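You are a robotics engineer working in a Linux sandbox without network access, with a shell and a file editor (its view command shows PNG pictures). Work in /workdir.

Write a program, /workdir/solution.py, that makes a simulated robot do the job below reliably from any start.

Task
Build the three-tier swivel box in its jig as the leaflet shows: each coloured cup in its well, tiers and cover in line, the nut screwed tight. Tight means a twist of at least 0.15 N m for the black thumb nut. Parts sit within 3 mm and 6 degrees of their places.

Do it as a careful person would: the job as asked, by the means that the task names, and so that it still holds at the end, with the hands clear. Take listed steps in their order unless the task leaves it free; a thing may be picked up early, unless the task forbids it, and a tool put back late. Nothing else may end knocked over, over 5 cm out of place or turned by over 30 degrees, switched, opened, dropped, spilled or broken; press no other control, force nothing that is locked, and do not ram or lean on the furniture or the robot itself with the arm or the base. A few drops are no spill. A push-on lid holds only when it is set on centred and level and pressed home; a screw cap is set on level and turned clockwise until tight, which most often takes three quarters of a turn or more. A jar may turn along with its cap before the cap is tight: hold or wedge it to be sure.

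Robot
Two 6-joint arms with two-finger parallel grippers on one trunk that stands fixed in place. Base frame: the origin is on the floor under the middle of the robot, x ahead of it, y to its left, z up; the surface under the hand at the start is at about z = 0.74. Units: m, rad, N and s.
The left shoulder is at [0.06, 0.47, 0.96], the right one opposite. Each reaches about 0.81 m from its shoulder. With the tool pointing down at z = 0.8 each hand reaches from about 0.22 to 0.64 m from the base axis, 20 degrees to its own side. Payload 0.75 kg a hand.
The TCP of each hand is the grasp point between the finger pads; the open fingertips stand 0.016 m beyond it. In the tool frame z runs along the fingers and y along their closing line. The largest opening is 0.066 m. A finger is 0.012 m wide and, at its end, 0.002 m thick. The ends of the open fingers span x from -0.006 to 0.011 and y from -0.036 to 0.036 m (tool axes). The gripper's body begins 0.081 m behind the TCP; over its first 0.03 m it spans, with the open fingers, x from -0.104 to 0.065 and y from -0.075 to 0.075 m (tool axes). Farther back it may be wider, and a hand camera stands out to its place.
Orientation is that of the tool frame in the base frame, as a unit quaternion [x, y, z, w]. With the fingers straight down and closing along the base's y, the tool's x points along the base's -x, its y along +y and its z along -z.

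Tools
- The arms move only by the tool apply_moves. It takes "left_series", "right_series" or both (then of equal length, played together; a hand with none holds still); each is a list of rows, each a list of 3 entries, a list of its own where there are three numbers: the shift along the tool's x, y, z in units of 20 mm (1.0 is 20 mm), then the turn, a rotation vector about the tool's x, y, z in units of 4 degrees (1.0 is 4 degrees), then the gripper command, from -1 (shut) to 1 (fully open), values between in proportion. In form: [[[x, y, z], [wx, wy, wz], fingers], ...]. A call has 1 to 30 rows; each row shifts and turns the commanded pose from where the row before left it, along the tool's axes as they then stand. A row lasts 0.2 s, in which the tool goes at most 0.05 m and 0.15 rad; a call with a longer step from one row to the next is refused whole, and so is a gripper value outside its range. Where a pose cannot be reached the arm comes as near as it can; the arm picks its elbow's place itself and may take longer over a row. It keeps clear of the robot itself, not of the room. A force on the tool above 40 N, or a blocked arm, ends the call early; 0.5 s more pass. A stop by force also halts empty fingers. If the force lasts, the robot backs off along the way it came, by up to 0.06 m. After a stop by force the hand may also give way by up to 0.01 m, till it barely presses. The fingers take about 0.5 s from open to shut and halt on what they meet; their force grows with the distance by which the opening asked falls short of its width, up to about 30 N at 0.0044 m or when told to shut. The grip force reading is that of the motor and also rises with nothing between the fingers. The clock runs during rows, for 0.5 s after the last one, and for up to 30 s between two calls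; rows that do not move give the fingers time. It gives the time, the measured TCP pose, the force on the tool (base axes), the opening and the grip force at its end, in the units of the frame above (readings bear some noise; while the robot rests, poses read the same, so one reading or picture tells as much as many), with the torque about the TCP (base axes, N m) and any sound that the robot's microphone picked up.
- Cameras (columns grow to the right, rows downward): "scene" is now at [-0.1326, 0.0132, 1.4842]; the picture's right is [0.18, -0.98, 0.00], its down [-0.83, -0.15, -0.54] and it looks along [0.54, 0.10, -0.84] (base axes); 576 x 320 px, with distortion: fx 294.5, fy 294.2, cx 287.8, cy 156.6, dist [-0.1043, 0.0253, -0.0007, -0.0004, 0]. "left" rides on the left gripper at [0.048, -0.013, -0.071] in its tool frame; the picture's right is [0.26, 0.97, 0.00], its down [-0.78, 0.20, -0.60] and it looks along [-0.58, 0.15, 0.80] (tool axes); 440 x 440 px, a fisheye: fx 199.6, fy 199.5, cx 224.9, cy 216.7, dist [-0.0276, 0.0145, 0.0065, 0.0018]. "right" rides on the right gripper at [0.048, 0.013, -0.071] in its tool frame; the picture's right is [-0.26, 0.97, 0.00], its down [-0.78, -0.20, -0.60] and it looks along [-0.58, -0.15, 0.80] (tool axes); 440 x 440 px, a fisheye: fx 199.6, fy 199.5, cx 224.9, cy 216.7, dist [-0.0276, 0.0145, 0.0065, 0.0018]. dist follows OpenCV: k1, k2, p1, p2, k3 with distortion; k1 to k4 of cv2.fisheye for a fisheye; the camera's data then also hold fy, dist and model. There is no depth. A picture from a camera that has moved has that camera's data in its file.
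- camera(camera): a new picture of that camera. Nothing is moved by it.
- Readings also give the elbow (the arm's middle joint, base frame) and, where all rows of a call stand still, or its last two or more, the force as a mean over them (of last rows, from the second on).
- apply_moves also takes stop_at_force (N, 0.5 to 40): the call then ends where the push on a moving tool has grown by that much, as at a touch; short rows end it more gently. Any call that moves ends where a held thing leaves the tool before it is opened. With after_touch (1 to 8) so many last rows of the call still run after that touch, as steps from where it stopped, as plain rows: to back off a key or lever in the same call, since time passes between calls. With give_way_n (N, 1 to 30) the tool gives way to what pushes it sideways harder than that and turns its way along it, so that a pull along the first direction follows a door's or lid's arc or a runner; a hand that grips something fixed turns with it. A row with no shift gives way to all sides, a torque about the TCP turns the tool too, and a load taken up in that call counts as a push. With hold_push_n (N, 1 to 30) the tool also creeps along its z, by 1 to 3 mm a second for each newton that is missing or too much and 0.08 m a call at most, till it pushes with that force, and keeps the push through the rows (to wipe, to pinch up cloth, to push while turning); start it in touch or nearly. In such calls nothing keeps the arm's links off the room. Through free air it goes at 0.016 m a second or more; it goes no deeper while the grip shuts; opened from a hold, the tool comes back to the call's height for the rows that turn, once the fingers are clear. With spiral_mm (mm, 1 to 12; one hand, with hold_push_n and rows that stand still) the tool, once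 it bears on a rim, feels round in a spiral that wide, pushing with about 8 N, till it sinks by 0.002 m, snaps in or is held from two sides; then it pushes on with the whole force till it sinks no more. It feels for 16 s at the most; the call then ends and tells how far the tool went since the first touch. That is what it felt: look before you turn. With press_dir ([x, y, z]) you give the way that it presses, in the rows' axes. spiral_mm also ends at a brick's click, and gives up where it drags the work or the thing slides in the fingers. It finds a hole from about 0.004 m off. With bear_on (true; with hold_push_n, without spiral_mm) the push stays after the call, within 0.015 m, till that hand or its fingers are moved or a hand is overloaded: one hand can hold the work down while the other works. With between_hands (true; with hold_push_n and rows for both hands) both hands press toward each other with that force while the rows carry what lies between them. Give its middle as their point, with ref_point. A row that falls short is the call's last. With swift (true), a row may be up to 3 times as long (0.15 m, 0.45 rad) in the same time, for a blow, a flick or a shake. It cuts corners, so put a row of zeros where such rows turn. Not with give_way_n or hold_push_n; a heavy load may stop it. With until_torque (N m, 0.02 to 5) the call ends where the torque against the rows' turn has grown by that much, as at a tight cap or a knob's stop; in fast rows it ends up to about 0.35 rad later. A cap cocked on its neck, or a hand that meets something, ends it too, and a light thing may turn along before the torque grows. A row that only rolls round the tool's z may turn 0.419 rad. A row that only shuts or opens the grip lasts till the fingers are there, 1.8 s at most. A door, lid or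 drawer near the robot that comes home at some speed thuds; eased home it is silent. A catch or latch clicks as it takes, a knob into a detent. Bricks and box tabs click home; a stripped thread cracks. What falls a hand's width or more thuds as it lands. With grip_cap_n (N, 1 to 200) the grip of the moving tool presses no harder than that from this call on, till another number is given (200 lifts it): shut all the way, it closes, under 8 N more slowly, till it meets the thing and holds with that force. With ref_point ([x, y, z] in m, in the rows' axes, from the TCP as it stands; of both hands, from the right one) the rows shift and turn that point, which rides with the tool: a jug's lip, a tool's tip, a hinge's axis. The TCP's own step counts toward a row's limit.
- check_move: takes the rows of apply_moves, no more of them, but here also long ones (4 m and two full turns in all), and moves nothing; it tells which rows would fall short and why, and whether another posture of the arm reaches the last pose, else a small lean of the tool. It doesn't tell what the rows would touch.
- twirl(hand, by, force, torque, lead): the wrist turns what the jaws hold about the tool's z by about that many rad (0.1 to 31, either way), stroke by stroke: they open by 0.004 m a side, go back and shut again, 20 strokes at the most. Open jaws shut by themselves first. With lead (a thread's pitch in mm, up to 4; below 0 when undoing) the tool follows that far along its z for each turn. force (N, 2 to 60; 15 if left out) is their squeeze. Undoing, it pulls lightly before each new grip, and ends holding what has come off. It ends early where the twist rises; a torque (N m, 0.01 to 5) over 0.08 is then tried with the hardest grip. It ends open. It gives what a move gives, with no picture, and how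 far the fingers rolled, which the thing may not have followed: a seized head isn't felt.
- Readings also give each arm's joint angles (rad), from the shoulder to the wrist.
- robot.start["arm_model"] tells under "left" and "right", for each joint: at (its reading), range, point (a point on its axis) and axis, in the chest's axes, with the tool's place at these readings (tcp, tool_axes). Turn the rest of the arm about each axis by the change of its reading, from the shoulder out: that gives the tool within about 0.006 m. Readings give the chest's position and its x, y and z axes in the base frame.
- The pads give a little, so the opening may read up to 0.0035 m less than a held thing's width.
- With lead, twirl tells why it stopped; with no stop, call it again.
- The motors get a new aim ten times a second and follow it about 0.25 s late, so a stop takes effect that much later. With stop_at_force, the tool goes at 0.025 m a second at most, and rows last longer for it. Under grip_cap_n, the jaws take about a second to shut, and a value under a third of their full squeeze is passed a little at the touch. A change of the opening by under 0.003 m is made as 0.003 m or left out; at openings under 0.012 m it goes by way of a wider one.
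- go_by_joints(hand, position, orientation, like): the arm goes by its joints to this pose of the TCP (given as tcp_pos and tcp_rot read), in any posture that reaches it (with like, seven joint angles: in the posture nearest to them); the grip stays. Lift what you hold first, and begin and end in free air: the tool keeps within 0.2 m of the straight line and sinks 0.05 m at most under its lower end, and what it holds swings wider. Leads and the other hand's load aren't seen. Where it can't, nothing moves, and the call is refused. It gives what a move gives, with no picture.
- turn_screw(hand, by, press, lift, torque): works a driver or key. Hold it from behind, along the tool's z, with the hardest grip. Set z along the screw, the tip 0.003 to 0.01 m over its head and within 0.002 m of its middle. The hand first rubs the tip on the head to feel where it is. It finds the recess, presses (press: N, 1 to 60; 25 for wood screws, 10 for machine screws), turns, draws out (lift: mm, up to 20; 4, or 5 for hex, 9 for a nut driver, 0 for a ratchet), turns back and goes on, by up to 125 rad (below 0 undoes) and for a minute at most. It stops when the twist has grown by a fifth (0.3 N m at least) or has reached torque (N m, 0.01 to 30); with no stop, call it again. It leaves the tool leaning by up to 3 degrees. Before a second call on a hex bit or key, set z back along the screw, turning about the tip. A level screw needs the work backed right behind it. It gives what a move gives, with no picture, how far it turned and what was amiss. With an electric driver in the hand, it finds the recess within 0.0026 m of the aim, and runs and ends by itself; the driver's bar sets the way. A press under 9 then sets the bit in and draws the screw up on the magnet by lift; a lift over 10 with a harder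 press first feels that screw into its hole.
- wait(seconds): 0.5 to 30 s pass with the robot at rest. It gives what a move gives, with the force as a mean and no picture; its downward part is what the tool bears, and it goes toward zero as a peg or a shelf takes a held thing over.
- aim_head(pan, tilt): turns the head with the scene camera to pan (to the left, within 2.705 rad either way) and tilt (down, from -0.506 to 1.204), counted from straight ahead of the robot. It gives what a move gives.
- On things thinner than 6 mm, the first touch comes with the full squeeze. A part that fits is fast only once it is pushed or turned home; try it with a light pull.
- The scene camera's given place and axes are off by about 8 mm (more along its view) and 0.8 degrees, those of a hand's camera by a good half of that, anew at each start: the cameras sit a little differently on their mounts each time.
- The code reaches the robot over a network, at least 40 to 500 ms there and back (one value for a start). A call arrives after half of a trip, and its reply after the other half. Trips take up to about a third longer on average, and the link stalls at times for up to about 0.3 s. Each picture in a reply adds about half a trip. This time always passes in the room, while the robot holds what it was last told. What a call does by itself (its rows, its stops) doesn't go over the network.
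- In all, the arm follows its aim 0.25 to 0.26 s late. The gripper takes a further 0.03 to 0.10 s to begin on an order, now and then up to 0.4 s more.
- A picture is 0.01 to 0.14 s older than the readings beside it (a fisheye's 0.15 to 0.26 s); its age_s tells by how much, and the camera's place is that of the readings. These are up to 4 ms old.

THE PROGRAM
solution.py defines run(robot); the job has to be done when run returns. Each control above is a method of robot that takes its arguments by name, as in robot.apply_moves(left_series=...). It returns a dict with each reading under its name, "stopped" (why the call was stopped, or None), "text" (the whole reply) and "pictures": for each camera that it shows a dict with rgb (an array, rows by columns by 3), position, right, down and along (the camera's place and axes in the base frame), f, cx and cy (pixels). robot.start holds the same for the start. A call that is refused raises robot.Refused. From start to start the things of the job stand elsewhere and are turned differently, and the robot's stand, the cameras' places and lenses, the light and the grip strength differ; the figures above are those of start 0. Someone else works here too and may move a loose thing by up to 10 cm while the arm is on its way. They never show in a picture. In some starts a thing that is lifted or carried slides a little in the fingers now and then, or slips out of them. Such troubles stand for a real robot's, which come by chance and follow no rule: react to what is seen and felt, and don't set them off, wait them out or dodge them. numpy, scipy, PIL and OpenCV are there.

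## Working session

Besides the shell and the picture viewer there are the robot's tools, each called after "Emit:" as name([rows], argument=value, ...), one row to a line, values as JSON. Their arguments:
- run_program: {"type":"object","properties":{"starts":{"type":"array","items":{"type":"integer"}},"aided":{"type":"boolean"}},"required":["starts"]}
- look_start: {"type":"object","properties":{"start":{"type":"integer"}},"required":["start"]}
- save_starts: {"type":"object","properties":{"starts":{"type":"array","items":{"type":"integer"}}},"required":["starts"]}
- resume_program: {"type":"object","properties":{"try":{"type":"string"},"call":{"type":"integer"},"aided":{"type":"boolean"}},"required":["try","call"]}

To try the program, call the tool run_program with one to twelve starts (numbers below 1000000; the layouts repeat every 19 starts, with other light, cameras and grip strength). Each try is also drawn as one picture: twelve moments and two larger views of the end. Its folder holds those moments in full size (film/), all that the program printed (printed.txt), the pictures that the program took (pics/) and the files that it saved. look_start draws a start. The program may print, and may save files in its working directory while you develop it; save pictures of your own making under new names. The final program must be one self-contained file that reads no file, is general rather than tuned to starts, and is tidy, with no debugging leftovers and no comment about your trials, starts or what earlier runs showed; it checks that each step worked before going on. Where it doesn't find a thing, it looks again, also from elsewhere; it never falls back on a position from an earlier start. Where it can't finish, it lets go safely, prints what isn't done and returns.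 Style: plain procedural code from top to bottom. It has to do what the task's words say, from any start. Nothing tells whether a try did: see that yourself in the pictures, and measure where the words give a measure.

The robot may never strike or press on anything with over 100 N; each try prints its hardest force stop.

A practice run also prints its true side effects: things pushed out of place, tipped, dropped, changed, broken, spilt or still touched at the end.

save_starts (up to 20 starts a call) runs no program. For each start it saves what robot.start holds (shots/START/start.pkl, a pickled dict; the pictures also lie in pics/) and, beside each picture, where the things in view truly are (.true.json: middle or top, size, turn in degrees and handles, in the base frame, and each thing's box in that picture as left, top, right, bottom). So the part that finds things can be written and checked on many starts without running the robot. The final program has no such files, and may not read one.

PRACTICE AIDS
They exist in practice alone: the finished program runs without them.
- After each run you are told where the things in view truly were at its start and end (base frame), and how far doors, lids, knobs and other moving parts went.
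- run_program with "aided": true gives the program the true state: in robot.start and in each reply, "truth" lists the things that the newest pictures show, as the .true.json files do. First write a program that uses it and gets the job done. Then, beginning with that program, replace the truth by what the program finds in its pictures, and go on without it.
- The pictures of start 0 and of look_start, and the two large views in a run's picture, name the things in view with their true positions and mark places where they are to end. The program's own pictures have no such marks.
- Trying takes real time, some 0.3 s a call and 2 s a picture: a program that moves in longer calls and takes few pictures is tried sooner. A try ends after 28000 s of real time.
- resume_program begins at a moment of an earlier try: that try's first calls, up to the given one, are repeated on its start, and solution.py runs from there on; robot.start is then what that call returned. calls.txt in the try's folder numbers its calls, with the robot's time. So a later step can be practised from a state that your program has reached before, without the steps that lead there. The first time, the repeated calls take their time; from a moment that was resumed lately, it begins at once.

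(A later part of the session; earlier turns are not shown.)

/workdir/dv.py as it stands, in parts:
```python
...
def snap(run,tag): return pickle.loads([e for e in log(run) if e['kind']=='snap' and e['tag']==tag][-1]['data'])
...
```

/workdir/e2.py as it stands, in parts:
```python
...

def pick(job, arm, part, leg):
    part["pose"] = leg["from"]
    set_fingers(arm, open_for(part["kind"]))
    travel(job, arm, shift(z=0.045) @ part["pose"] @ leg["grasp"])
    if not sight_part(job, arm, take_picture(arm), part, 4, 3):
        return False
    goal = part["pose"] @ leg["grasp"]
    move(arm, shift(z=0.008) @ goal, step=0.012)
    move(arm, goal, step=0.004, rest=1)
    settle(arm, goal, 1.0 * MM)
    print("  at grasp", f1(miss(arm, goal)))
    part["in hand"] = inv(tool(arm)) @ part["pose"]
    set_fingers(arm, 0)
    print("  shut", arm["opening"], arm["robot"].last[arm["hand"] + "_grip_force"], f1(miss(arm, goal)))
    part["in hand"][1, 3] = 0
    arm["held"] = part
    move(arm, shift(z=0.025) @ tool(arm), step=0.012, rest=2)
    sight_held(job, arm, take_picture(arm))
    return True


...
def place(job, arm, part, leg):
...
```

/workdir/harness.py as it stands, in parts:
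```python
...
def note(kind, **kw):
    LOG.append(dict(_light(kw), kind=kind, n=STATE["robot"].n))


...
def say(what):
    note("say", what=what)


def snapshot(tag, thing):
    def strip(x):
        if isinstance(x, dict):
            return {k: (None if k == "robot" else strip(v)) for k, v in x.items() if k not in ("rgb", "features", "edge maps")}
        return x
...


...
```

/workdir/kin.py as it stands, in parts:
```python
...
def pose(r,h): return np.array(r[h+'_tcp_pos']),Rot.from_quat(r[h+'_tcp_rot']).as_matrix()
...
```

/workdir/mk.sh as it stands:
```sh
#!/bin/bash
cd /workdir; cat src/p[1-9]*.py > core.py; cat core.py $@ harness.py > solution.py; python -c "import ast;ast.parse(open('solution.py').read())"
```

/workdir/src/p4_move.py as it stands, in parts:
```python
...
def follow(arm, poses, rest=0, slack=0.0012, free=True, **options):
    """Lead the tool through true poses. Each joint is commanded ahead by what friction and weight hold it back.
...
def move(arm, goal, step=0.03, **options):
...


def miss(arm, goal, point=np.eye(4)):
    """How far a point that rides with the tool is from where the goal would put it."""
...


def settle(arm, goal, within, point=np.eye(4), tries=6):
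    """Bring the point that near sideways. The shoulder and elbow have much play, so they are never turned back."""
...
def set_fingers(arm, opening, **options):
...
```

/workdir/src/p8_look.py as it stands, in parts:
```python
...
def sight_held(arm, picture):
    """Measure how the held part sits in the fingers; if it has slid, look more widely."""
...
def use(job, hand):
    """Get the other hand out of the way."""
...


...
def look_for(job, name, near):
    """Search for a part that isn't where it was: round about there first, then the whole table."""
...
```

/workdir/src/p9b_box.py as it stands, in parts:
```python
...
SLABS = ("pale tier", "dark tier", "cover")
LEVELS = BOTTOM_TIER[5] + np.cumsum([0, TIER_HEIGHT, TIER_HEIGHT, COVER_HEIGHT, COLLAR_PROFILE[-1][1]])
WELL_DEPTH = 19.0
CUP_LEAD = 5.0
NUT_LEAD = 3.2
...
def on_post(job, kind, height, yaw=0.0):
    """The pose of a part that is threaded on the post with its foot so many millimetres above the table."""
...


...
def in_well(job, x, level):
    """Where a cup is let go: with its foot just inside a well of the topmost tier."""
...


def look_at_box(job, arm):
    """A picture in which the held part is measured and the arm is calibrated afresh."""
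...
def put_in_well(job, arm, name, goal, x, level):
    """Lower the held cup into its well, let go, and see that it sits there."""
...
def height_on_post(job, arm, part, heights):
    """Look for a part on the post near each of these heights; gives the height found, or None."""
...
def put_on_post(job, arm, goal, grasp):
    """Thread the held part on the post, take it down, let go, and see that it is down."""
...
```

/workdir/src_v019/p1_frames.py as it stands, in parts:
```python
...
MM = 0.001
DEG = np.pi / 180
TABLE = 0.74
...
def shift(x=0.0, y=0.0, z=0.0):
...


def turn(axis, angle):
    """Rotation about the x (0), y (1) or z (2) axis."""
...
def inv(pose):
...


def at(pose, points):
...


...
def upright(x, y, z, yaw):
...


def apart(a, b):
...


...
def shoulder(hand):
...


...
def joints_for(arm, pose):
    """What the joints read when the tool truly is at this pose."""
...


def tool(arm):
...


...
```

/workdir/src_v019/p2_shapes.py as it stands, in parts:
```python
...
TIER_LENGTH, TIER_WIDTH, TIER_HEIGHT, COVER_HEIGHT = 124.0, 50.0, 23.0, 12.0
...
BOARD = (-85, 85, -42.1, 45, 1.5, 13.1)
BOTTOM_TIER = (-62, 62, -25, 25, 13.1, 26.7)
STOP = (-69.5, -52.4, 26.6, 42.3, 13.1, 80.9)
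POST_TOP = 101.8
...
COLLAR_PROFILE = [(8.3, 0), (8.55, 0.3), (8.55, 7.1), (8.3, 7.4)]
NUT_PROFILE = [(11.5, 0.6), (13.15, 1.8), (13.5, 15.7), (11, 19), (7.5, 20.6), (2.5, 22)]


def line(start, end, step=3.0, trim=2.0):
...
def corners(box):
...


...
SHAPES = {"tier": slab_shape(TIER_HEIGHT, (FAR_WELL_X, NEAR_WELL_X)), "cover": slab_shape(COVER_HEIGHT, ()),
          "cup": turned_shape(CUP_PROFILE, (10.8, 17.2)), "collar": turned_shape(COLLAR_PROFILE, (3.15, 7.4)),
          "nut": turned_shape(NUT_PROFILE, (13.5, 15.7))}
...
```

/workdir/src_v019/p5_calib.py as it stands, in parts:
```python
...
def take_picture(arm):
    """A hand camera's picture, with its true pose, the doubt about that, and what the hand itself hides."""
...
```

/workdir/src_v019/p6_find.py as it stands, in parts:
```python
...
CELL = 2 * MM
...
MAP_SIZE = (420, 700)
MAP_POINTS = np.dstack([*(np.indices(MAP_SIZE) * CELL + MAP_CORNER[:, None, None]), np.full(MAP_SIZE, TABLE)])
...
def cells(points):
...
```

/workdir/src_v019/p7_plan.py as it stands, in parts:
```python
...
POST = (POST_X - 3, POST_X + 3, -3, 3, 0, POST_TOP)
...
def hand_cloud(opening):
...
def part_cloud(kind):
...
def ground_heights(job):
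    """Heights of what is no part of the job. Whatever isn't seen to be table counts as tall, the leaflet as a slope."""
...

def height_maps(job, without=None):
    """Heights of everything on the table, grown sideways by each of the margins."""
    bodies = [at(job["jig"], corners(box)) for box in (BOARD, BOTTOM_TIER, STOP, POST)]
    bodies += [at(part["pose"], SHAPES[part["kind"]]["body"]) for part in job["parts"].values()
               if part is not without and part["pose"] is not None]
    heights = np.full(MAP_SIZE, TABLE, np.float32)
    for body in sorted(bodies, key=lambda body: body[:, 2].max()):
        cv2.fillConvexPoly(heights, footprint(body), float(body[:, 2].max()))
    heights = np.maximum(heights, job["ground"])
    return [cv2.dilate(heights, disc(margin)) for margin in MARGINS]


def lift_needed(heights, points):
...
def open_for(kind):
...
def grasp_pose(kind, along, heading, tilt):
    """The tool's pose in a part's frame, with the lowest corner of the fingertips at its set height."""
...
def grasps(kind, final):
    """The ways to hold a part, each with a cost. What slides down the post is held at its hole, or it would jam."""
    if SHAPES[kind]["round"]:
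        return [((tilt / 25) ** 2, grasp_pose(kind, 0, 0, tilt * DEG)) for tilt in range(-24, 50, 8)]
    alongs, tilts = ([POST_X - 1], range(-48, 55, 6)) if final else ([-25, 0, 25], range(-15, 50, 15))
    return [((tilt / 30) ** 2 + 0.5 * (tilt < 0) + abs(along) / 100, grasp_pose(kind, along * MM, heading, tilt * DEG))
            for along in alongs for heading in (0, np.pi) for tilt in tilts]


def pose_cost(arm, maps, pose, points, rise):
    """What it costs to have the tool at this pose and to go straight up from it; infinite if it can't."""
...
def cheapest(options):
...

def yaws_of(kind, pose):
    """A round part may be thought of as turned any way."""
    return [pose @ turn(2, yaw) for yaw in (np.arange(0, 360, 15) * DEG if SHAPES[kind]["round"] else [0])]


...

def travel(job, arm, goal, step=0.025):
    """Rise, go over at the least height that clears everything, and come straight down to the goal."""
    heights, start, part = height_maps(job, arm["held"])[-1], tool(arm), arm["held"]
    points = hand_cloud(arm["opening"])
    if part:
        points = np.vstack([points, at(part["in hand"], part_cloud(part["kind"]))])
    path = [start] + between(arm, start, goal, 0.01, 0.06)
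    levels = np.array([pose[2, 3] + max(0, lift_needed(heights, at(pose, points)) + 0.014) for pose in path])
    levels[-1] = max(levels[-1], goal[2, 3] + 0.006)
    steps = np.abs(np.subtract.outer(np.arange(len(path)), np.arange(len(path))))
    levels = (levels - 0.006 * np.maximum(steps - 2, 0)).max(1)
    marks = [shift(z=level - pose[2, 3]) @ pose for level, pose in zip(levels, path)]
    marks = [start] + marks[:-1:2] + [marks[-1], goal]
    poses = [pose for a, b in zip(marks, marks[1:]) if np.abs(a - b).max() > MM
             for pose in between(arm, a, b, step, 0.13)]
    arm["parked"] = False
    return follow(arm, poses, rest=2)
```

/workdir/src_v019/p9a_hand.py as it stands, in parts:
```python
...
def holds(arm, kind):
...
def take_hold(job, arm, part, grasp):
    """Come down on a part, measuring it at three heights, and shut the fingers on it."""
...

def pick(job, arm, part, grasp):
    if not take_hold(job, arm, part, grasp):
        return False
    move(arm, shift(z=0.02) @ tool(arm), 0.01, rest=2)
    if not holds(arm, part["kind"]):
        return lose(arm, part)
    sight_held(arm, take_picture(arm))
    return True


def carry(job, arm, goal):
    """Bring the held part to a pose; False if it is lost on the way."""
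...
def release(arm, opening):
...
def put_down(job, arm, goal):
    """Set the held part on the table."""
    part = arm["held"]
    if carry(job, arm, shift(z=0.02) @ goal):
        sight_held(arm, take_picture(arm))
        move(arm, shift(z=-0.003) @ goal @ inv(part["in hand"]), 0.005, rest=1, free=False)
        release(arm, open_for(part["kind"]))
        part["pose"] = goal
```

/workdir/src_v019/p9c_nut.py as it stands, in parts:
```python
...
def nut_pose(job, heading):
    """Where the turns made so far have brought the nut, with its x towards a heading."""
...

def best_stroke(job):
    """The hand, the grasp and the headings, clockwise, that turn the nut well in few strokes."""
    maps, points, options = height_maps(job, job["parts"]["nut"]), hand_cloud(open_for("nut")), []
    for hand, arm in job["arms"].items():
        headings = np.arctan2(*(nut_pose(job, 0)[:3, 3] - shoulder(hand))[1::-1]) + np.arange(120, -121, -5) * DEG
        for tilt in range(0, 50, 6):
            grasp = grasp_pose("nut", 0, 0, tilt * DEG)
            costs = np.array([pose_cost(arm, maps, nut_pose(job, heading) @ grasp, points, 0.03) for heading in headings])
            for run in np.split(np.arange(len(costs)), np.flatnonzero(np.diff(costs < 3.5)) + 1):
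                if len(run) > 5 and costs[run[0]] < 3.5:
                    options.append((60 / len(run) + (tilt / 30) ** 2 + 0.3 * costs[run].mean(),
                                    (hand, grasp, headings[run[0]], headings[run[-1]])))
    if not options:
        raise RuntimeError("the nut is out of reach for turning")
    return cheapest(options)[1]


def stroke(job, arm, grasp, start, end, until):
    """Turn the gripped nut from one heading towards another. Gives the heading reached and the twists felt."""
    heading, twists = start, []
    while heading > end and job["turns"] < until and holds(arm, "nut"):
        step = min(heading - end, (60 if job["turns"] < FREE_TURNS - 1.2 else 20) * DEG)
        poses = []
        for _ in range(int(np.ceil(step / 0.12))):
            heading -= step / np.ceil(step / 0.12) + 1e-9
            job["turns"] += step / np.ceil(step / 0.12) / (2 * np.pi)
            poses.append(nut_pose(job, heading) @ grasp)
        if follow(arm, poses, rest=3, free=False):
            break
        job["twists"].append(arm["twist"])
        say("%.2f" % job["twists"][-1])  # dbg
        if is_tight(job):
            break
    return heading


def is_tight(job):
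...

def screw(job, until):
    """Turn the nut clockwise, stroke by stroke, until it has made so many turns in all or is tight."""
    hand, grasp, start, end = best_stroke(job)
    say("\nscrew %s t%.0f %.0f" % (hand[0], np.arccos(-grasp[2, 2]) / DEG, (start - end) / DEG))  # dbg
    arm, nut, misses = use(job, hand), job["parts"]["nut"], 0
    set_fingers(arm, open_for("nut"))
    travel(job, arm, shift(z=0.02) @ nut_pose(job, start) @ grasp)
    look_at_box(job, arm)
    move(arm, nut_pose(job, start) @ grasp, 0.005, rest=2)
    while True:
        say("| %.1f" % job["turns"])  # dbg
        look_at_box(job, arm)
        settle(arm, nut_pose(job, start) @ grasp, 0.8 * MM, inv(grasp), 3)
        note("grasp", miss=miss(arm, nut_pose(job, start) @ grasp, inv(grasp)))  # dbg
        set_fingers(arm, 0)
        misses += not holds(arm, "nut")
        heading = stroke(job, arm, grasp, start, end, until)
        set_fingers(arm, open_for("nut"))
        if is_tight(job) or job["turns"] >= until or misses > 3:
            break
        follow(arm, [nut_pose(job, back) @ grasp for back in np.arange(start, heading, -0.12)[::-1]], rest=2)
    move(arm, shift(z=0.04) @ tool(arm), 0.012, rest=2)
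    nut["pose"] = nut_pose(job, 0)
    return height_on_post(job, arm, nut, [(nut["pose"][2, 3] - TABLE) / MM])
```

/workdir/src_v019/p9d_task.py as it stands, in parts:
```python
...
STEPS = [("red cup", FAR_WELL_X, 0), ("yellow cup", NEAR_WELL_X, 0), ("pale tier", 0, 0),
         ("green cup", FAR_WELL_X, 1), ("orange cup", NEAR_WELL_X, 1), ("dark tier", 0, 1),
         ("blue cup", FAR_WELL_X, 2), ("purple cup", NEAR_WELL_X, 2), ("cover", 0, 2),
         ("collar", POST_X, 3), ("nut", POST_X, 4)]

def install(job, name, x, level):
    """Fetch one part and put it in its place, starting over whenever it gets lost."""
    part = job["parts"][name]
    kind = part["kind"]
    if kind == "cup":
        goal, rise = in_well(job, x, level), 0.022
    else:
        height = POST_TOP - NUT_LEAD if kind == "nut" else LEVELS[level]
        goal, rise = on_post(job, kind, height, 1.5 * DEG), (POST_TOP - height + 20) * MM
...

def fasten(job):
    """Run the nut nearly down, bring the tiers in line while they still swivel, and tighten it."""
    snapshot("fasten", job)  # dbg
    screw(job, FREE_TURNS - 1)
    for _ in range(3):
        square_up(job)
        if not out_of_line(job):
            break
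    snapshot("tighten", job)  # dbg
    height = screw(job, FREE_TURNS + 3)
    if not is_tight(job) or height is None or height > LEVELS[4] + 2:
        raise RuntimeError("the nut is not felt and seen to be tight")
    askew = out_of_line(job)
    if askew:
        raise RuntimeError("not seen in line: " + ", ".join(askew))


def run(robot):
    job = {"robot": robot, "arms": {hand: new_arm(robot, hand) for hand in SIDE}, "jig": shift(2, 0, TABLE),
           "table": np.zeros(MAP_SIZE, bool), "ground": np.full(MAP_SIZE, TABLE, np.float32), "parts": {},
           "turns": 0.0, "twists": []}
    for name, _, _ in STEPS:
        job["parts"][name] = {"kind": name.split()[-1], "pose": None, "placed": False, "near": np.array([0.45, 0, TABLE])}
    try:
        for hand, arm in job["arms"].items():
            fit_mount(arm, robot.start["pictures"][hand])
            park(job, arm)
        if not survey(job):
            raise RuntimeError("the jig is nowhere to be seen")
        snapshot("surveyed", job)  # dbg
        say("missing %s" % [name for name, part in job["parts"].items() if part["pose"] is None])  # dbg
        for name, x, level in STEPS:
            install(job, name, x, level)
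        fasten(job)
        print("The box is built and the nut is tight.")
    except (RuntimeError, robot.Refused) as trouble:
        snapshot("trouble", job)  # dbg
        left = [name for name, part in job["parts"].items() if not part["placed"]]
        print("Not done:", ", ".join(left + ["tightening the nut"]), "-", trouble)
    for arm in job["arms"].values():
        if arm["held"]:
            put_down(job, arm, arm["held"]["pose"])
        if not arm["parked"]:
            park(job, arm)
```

```bash
cd /workdir && python - <<'E'
def sub(f,a,b,n=1):
    s=open('src/'+f).read(); assert s.count(a)>=1,(f,a); assert n!=1 or s.count(a)==1,(f,a,s.count(a)); open('src/'+f,'w').write(s.replace(a,b))
sub('p9b_box.py','''LEVELS = BOTTOM_TIER[5] + np.cumsum([0, TIER_HEIGHT, TIER_HEIGHT, COVER_HEIGHT, COLLAR_PROFILE[-1][1]])
''','')
sub('p2_shapes.py','''(7.5, 20.6), (2.5, 22)]
''','''(7.5, 20.6), (2.5, 22)]
LEVELS = BOTTOM_TIER[5] + np.cumsum([0, TIER_HEIGHT, TIER_HEIGHT, COVER_HEIGHT, COLLAR_PROFILE[-1][1]])
''')
sub('p7_plan.py','''def height_maps(job, without=None):
    """Heights of everything on the table, grown sideways by each of the margins."""
    bodies = [at(job["jig"], corners(box)) for box in (BOARD, BOTTOM_TIER, STOP, POST)]
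''','''def height_maps(job, without=None, level=0):
    """Heights of everything on the table, with the box up to a level at least, grown sideways by each margin."""
    bodies = [at(job["jig"], corners(box)) for box in (BOARD, (*BOTTOM_TIER[:5], LEVELS[level]), STOP, POST)]
''')
sub('p7_plan.py','''        return [((tilt / 25) ** 2, grasp_pose(kind, 0, 0, tilt * DEG)) for tilt in range(-24, 50, 8)]
''','''        fair = 19 if final and kind != "cup" else 25
        return [((tilt / fair) ** 2, grasp_pose(kind, 0, 0, tilt * DEG)) for tilt in range(-24, 50, 6)]
''')
sub('p7_plan.py','''    return [((tilt / 30) ** 2 + 0.5 * (tilt < 0) + abs(along) / 100, grasp_pose(kind, along * MM, heading, tilt * DEG))
            for along in alongs for heading in (0, np.pi) for tilt in tilts]
''','''    return [((tilt / 30) ** 2 + 0.5 * (tilt < 0) + abs(along) / 100 + 1.5 * (final and not heading),
             grasp_pose(kind, along * MM, heading, tilt * DEG))
            for along in alongs for heading in (0, np.pi) for tilt in tilts]
''')
s=open('src/p7_plan.py').read()
a=s.index('def yaws_of'); b=s.index('def travel')
s=s[:a]+'''def yaws_of(kind, pose, step=10):
    """A round part may be thought of as turned any way."""
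    return [pose @ turn(2, yaw) for yaw in (np.arange(0, 360, step) * DEG if SHAPES[kind]["round"] else [0])]


def ways_at(job, maps, options, poses, opening, rise=0.05):
    """For each hand and grasp, the cost of holding a part at the best of these poses, and that pose."""
    points = hand_cloud(opening)
    return {(hand, index): cheapest((pose_cost(arm, maps, pose @ grasp, points, rise), pose) for pose in poses)
            for hand, arm in job["arms"].items() for index, (_, grasp) in enumerate(options)}


def ways_to_pick(job, maps, options, part):
    return ways_at(job, maps, options, yaws_of(part["kind"], part["pose"], 5), open_for(part["kind"]))


def best_leg(options, picks, places, care):
    return cheapest((options[index][0] + picks[hand, index][0] + care * places[hand, index][0],
                     {"hand": hand, "grasp": options[index][1], "from": picks[hand, index][1],
                      "to": places[hand, index][1]}) for hand, index in picks)


def resting_places(job, maps, kind):
    """Clear places on the table where both hands reach well; each is a list of poses that come to the same."""
    radius, points = np.linalg.norm(SHAPES[kind]["body"][:, :2], axis=1).max(), part_cloud(kind)
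    clear = cv2.distanceTransform(np.uint8((maps[0] < TABLE + MM) & job["table"]), cv2.DIST_L2, 3) * CELL
    x, y = MAP_POINTS[..., 0], MAP_POINTS[..., 1]
    far = np.hypot(x - 0.06, np.abs(y) + 0.47) - 1.5 * np.minimum(clear - radius, 0.04) + 3 * (0.31 - x).clip(0)
    far[clear < min(radius + 0.02, 0.045)] = np.inf
    for _ in range(10):
        if np.isfinite(far.min()):
            cell = np.unravel_index(far.argmin(), MAP_SIZE)
            far[np.hypot(x - x[cell], y - y[cell]) < 0.06] = np.inf
            poses = [upright(*MAP_POINTS[cell], yaw) for yaw in np.arange(0, 360, 30) * DEG]
            roomy = [pose for pose in poses if lift_needed(maps[-1], at(pose, points)) < MM
                     and job["table"][tuple(cells(at(pose, points)).T)].all()]
            yield from [roomy] if SHAPES[kind]["round"] else [[pose] for pose in roomy]


def plan(job, part, goal, rise):
    """The next carry for a part: straight to its goal, or first to a spot from which that works better."""
    kind, maps = part["kind"], height_maps(job, part)
    final, staging, wide, care = grasps(kind, True), grasps(kind, False), open_for(kind), 1 if kind == "cup" else 2
    places = ways_at(job, maps, final, yaws_of(kind, goal), SHAPES[kind]["width"] + 8 * MM, rise)
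    cost, leg = best_leg(final, ways_to_pick(job, maps, final, part), places, care)
    leg = dict(leg, final=True)
    if cost > 4 + min(final[index][0] + care * place[0] for (_, index), place in places.items()):
        picks = ways_to_pick(job, maps, staging, part)
        for poses in resting_places(job, maps, kind):
            onward = 3 + best_leg(final, ways_at(job, maps, final, poses, wide), places, care)[0]
            if onward < cost - 0.3:
                first_cost, first = best_leg(staging, picks, ways_at(job, maps, staging, poses, wide), 1)
                if onward + 0.5 * first_cost < cost:
                    cost, leg = onward + 0.5 * first_cost, dict(first, final=False)
    return dict(leg, cost=cost) if np.isfinite(cost) else None


def plan_aside(job, part):
    """The carry that brings a part to a spot where it is in easy reach even beside the finished box, or None."""
    kind, options, later = part["kind"], grasps(part["kind"], False), height_maps(job, part, 3)
    picks = ways_to_pick(job, height_maps(job, part), options, part)
    cost, leg = cheapest(best_leg(options, picks, ways_at(job, later, options, poses, open_for(kind)), 2)
                         for poses in resting_places(job, later, kind))
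    return leg if np.isfinite(cost) else None


def hemmed_in(job, part, level):
    """Whether a part gets much harder to pick up once the box has grown to this level."""
    if part["pose"] is None or apart(part["pose"], job["jig"]) > 0.25:
        return False
    options = grasps(part["kind"], False)
    now, later = [min(options[index][0] + cost for (_, index), (cost, _) in
                      ways_to_pick(job, height_maps(job, part, height), options, part).items()) for height in (0, level)]
    return later > now + 3


'''+s[b:]
open('src/p7_plan.py','w').write(s)

s=open('src/p9d_task.py').read()
a=s.index('def install'); b=s.index('def fasten')
s=s[:a]+'''def find(job, name):
    """The part, looked for first if it isn't known where it is."""
    part = job["parts"][name]
    if part["pose"] is None:
        if not look_for(job, name, part["near"]):
            raise RuntimeError(f"the {name} is nowhere to be seen")
        job["ground"] = ground_heights(job)
    return part


def set_aside(job, name):
    """Move a loose part to a free spot; False if there is no way to."""
    for _ in range(3):
        part = find(job, name)
        leg = plan_aside(job, part)
        if leg is None:
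            break
        note("leg", name=name, leg=dict(leg, final=False, cost=0))  # dbg
        arm = use(job, leg["hand"])
        if pick(job, arm, part, leg) and put_down(job, arm, leg["to"]):
            return True
    return False


def make_room(job, name, moved):
    """Set aside the nearest loose neighbour of a part that hasn't been moved for it yet."""
    distances = {other: cdist(*[at(job["parts"][which]["pose"], part_cloud(job["parts"][which]["kind"]))
                                for which in (name, other)]).min()
                 for other, part in job["parts"].items() if part["pose"] is not None and not part["placed"]}
    for other in sorted(distances, key=distances.get):
        if other != name and other not in moved and distances[other] < 0.1:
            moved.add(other)
            if set_aside(job, other):
                return
    raise RuntimeError(f"the {name} is out of reach")


def goal_of(job, kind, x, level):
    """Where a part is let go, and how far above that the hand has to start."""
    if kind == "cup":
        return in_well(job, x, level), 0.022
    height = POST_TOP - NUT_LEAD if kind == "nut" else LEVELS[level]
    return on_post(job, kind, height, 1.5 * DEG), (POST_TOP - height + 20) * MM


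def install(job, name, x, level):
    """Fetch one part and put it in its place, starting over whenever it gets lost."""
    moved = set()
    for _ in range(12):
        part = find(job, name)
        leg = plan(job, part, *goal_of(job, part["kind"], x, level))
        if leg is None:
            snapshot("noplan", job)  # dbg
            make_room(job, name, moved)
            continue
        note("leg", name=name, leg=leg)  # dbg
        snapshot("leg", job)  # dbg
        arm = use(job, leg["hand"])
        if not pick(job, arm, part, leg):
            continue
        if not leg["final"]:
            put_down(job, arm, leg["to"])
        elif part["kind"] == "cup":
            part["placed"] = put_in_well(job, arm, name, leg["to"], x, level)
        else:
            part["placed"] = put_on_post(job, arm, leg["to"], leg["grasp"])
        if part["placed"]:
            return
    raise RuntimeError(f"the {name} was lost too often")


def build(job):
    """Put all parts in, in their order; what the growing box would wall in is fetched out beforehand."""
    for index, (name, x, level) in enumerate(STEPS):
        for later, _, _ in STEPS[index + 1:] if name in SLABS else []:
            if hemmed_in(job, job["parts"][later], level + 1):
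                set_aside(job, later)
        install(job, name, x, level)


'''+s[b:]
s=s.replace('''        for name, x, level in STEPS:
            install(job, name, x, level)
''','''        build(job)
''')
open('src/p9d_task.py','w').write(s)
sub('p9a_hand.py','''def pick(job, arm, part, grasp):
    if not take_hold(job, arm, part, grasp):''','''def pick(job, arm, part, leg):
    part["pose"] = leg["from"]
    if not take_hold(job, arm, part, leg["grasp"]):''')
sub('p9a_hand.py','''    """Set the held part on the table."""
    part = arm["held"]
    if carry(job, arm, shift(z=0.02) @ goal):
        sight_held(arm, take_picture(arm))
        move(arm, shift(z=-0.003) @ goal @ inv(part["in hand"]), 0.005, rest=1, free=False)
        release(arm, open_for(part["kind"]))
        part["pose"] = goal
''','''    """Set the held part on the table; False if it is lost on the way."""
    part = arm["held"]
    if not carry(job, arm, shift(z=0.02) @ goal):
        return False
    sight_held(arm, take_picture(arm))
    move(arm, shift(z=-0.003) @ goal @ inv(part["in hand"]), 0.005, rest=1, free=False)
    release(arm, open_for(part["kind"]))
    part["pose"] = goal
    return True
''')
E
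./mk.sh; cat > t15.py <<'E'
# offline planner test
from dv import *
import time
def desc(job,leg):
    T=leg['to']@leg['grasp']; a=job['arms'][leg['hand']]
    return '%s%s%.0f'%(leg['hand'][0],'P' if leg['grasp'][1,1]>0 and abs(leg['grasp'][0,3])>0.03 and leg.get('final') else '',-np.arcsin(T[2,0])/DEG)
def simulate(job):
    o=''; ok=True
    def aside(name):
        nonlocal o
        leg=plan_aside(job,job['parts'][name])
        if leg is None: o+=' [aside %s NONE]'%name[:3]; return False
        o+=' [aside %s %s]'%(name[:3],desc(job,leg)); job['parts'][name]['pose']=leg['to']; return True
    core.set_aside=lambda job,name: aside(name)
    for index,(name,x,level) in enumerate(STEPS):
        for later,_,_ in STEPS[index+1:] if name in SLABS else []:
            if hemmed_in(job,job['parts'][later],level+1): aside(later)
        part=job['parts'][name]; goal,rise=goal_of(job,part['kind'],x,level); o+=' '+name[:3]; moved=set()
        for _ in range(6):
            if part['pose'] is None: break
            leg=plan(job,part,goal,rise)
            if leg is None:
                try: make_room(job,name,moved); continue
                except RuntimeError: o+=' FAIL(%d,%d)'%tuple((part['pose'][:2,3]-job['jig'][:2,3])*1000); ok=False; break
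            o+=(':' if leg['final'] else '>')+desc(job,leg)+('/%.0f'%leg['cost'] if leg['final'] else ''); part['pose']=leg['to']
            if leg['final']: break
        part['placed']=True; part['pose']=goal if part['kind']!='cup' else shift(z=-.014)@goal
    try:
        h,g,s,e=best_stroke(job); o+=' screw %s%.0f/%.0f'%(h[0],np.arccos(-g[2,2])/DEG,(s-e)/DEG)
    except RuntimeError: o+=' NOSCREW'; ok=False
    return ok,o
if __name__=='__main__':
    for run in sorted(glob.glob('runs/%s*'%sys.argv[1])):
        t=time.time(); print(run[-3:],*simulate(snap(run[5:],'surveyed')),'%.0fs'%(time.time()-t),flush=True)
E
python t15.py 019
```

```text
209 True  red:r18/1 yel:l42/4 pal>l15:r12/1 gre:r18/1 ora:r12/1 dar:r12/1 blu:l30/3 pur:r12/0 cov:r12/1 col:r6/1 nut:r6/0 screw r6/240 11s
211 True  red:l-12/1 yel:l18/1 pal:l-36/5 gre:l18/1 ora:l24/1 dar:r36/4 blu:l18/1 pur:l24/1 cov:r36/3 col:r24/3 nut:r24/2 screw r30/120 9s
213 True  red:l24/1 yel:l30/2 pal>l0:r48/6 gre:l36/2 ora:l30/2 dar:r48/5 blu:l24/1 pur:l30/2 cov>r0:r48/5 col:l42/8 nut:r30/3 screw r36/100 9s
214 True  red>l18:r18/1 yel:r36/3 pal:r42/4 gre:r18/1 ora:r42/4 dar:r12/1 blu:r18/1 pur:r12/0 cov>r0:r12/1 col:r6/1 nut:r12/0 screw r6/240 13s
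215 True  red:l-24/1 yel:l30/2 pal>l0:r18/1 gre:l24/1 ora:r18/1 dar:r18/2 blu:l-24/1 pur:l30/2 cov:r18/3 col:r30/5 nut:r18/1 screw r12/150 8s
220 True  red:l6/0 yel:l12/0 pal:l-24/3 gre:l6/0 ora:l12/0 dar>r0:r18/1 blu:l24/1 pur:l12/1 cov:r18/2 col:r12/2 nut:r12/1 screw r18/150 8s
221 True  red:l36/3 yel:l36/4 [aside ora r48] pal>l0:r42/4 gre:l30/2 ora:r36/3 dar>r0:r36/4 blu:l30/2 pur:l36/3 cov>r0:r36/4 col:r30/4 nut:r24/2 screw r30/115 10s
225 True  red:l0/0 yel:l6/0 pal:l-18/2 gre:l0/0 ora:l6/0 dar>l15:r30/2 blu:l-6/0 pur:l-6/0 cov:r30/2 col:r24/5 nut:l18/1 screw l18/150 10s
```

```bash
cd /workdir && python - <<'E'
s=open('src/p9c_nut.py').read()
a=s.index('def best_stroke'); b=s.index('def stroke')
s=s[:a]+'''def best_stroke(job):
    """The hand, the grasp and the headings, clockwise, that turn the nut in few strokes with a well bent elbow."""
    maps, points, options = height_maps(job, job["parts"]["nut"]), hand_cloud(open_for("nut")), []
    for hand, arm in job["arms"].items():
        headings = np.arctan2(*(nut_pose(job, 0)[:3, 3] - shoulder(hand))[1::-1]) + np.arange(120, -121, -5) * DEG
        for tilt in range(0, 50, 6):
            grasp = grasp_pose("nut", 0, 0, tilt * DEG)
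            poses = [nut_pose(job, heading) @ grasp for heading in headings]
            costs = np.array([pose_cost(arm, maps, pose, points, 0.03) for pose in poses])
            elbows = np.array([joints_for(arm, pose)[2] for pose in poses])
            for least, penalty in ((0.78, 0), (0.68, 1), (0.55, 3)):
                good = (costs < 4.5) & (elbows > least)
                for span in np.split(np.arange(len(good)), np.flatnonzero(np.diff(good)) + 1):
                    if len(span) > 5 and good[span[0]]:
                        options.append((60 / len(span) + (tilt / 30) ** 2 + 0.3 * costs[span].mean() + penalty,
                                        (hand, grasp, headings[span[0]], headings[span[-1]])))
    if not options:
        raise RuntimeError("the nut is out of reach for turning")
    return cheapest(options)[1]


'''+s[b:]
a=s.index('def screw')
s=s[:a]+'''def grip_nut(job, arm, grasp, heading):
    """Shut the fingers on the nut, but only once they truly stand round it."""
    goal = nut_pose(job, heading) @ grasp
    for _ in range(3):
        look_at_box(job, arm)
        settle(arm, goal, 0.8 * MM, inv(grasp), 3)
        off = miss(arm, goal, inv(grasp))
        note("grasp", miss=off)  # dbg
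        if np.hypot(*off[:2]) < 2.5 * MM and abs(off[2]) < 5 * MM:
            set_fingers(arm, 0)
            return holds(arm, "nut")
        move(arm, shift(z=0.012) @ goal, 0.005, rest=1)
        move(arm, goal, 0.004, rest=2)
    return False


def screw(job, until):
    """Turn the nut clockwise, stroke by stroke, until it has made so many turns in all or is tight."""
    hand, grasp, start, end = best_stroke(job)
    say("\\nscrew %s t%.0f %.0f" % (hand[0], np.arccos(-grasp[2, 2]) / DEG, (start - end) / DEG))  # dbg
    arm, nut, misses = use(job, hand), job["parts"]["nut"], 0
    set_fingers(arm, open_for("nut"))
    travel(job, arm, shift(z=0.02) @ nut_pose(job, start) @ grasp)
    look_at_box(job, arm)
    move(arm, nut_pose(job, start) @ grasp, 0.005, rest=2)
    while not is_tight(job) and job["turns"] < until and misses < 4:
        say("| %.1f" % job["turns"])  # dbg
        gripped = grip_nut(job, arm, grasp, start)
        misses += not gripped
        heading = stroke(job, arm, grasp, start, end, until) if gripped else start
        set_fingers(arm, open_for("nut"))
        if gripped and not is_tight(job) and job["turns"] < until:
            follow(arm, [nut_pose(job, back) @ grasp for back in np.arange(start, heading, -0.12)[::-1]], rest=2)
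    move(arm, shift(z=0.04) @ tool(arm), 0.012, rest=2)
    nut["pose"] = nut_pose(job, 0)
    return height_on_post(job, arm, nut, [(nut["pose"][2, 3] - TABLE) / MM])


'''
open('src/p9c_nut.py','w').write(s)
E
./mk.sh; cat > t16.py <<'E'
from dv import *
for run in sorted(glob.glob('runs/%s*'%sys.argv[1])):
    job=snap(run[5:],'surveyed')
    for n,x,l in STEPS:
        p=job['parts'][n]; p['pose']=goal_of(job,p['kind'],x,l)[0]
    h,g,s,e=best_stroke(job); print(run[-3:],h[0],'%.0f/%.0f'%(np.arccos(-g[2,2])/DEG,(s-e)/DEG),[round(joints_for(job['arms'][h],nut_pose(job,a)@g)[2],2) for a in (s,(s+e)/2,e)])
E
python t16.py 019
```

```text
209 r 6/180 [np.float64(0.79), np.float64(0.98), np.float64(0.79)]
211 r 30/100 [np.float64(0.82), np.float64(1.2), np.float64(0.86)]
213 r 36/80 [np.float64(0.83), np.float64(1.13), np.float64(0.85)]
214 r 6/170 [np.float64(0.78), np.float64(0.96), np.float64(0.78)]
215 r 18/130 [np.float64(0.82), np.float64(1.15), np.float64(0.81)]
220 r 18/120 [np.float64(0.83), np.float64(1.12), np.float64(0.83)]
221 r 30/100 [np.float64(0.79), np.float64(1.17), np.float64(0.83)]
225 l 18/130 [np.float64(0.8), np.float64(1.14), np.float64(0.8)]
```

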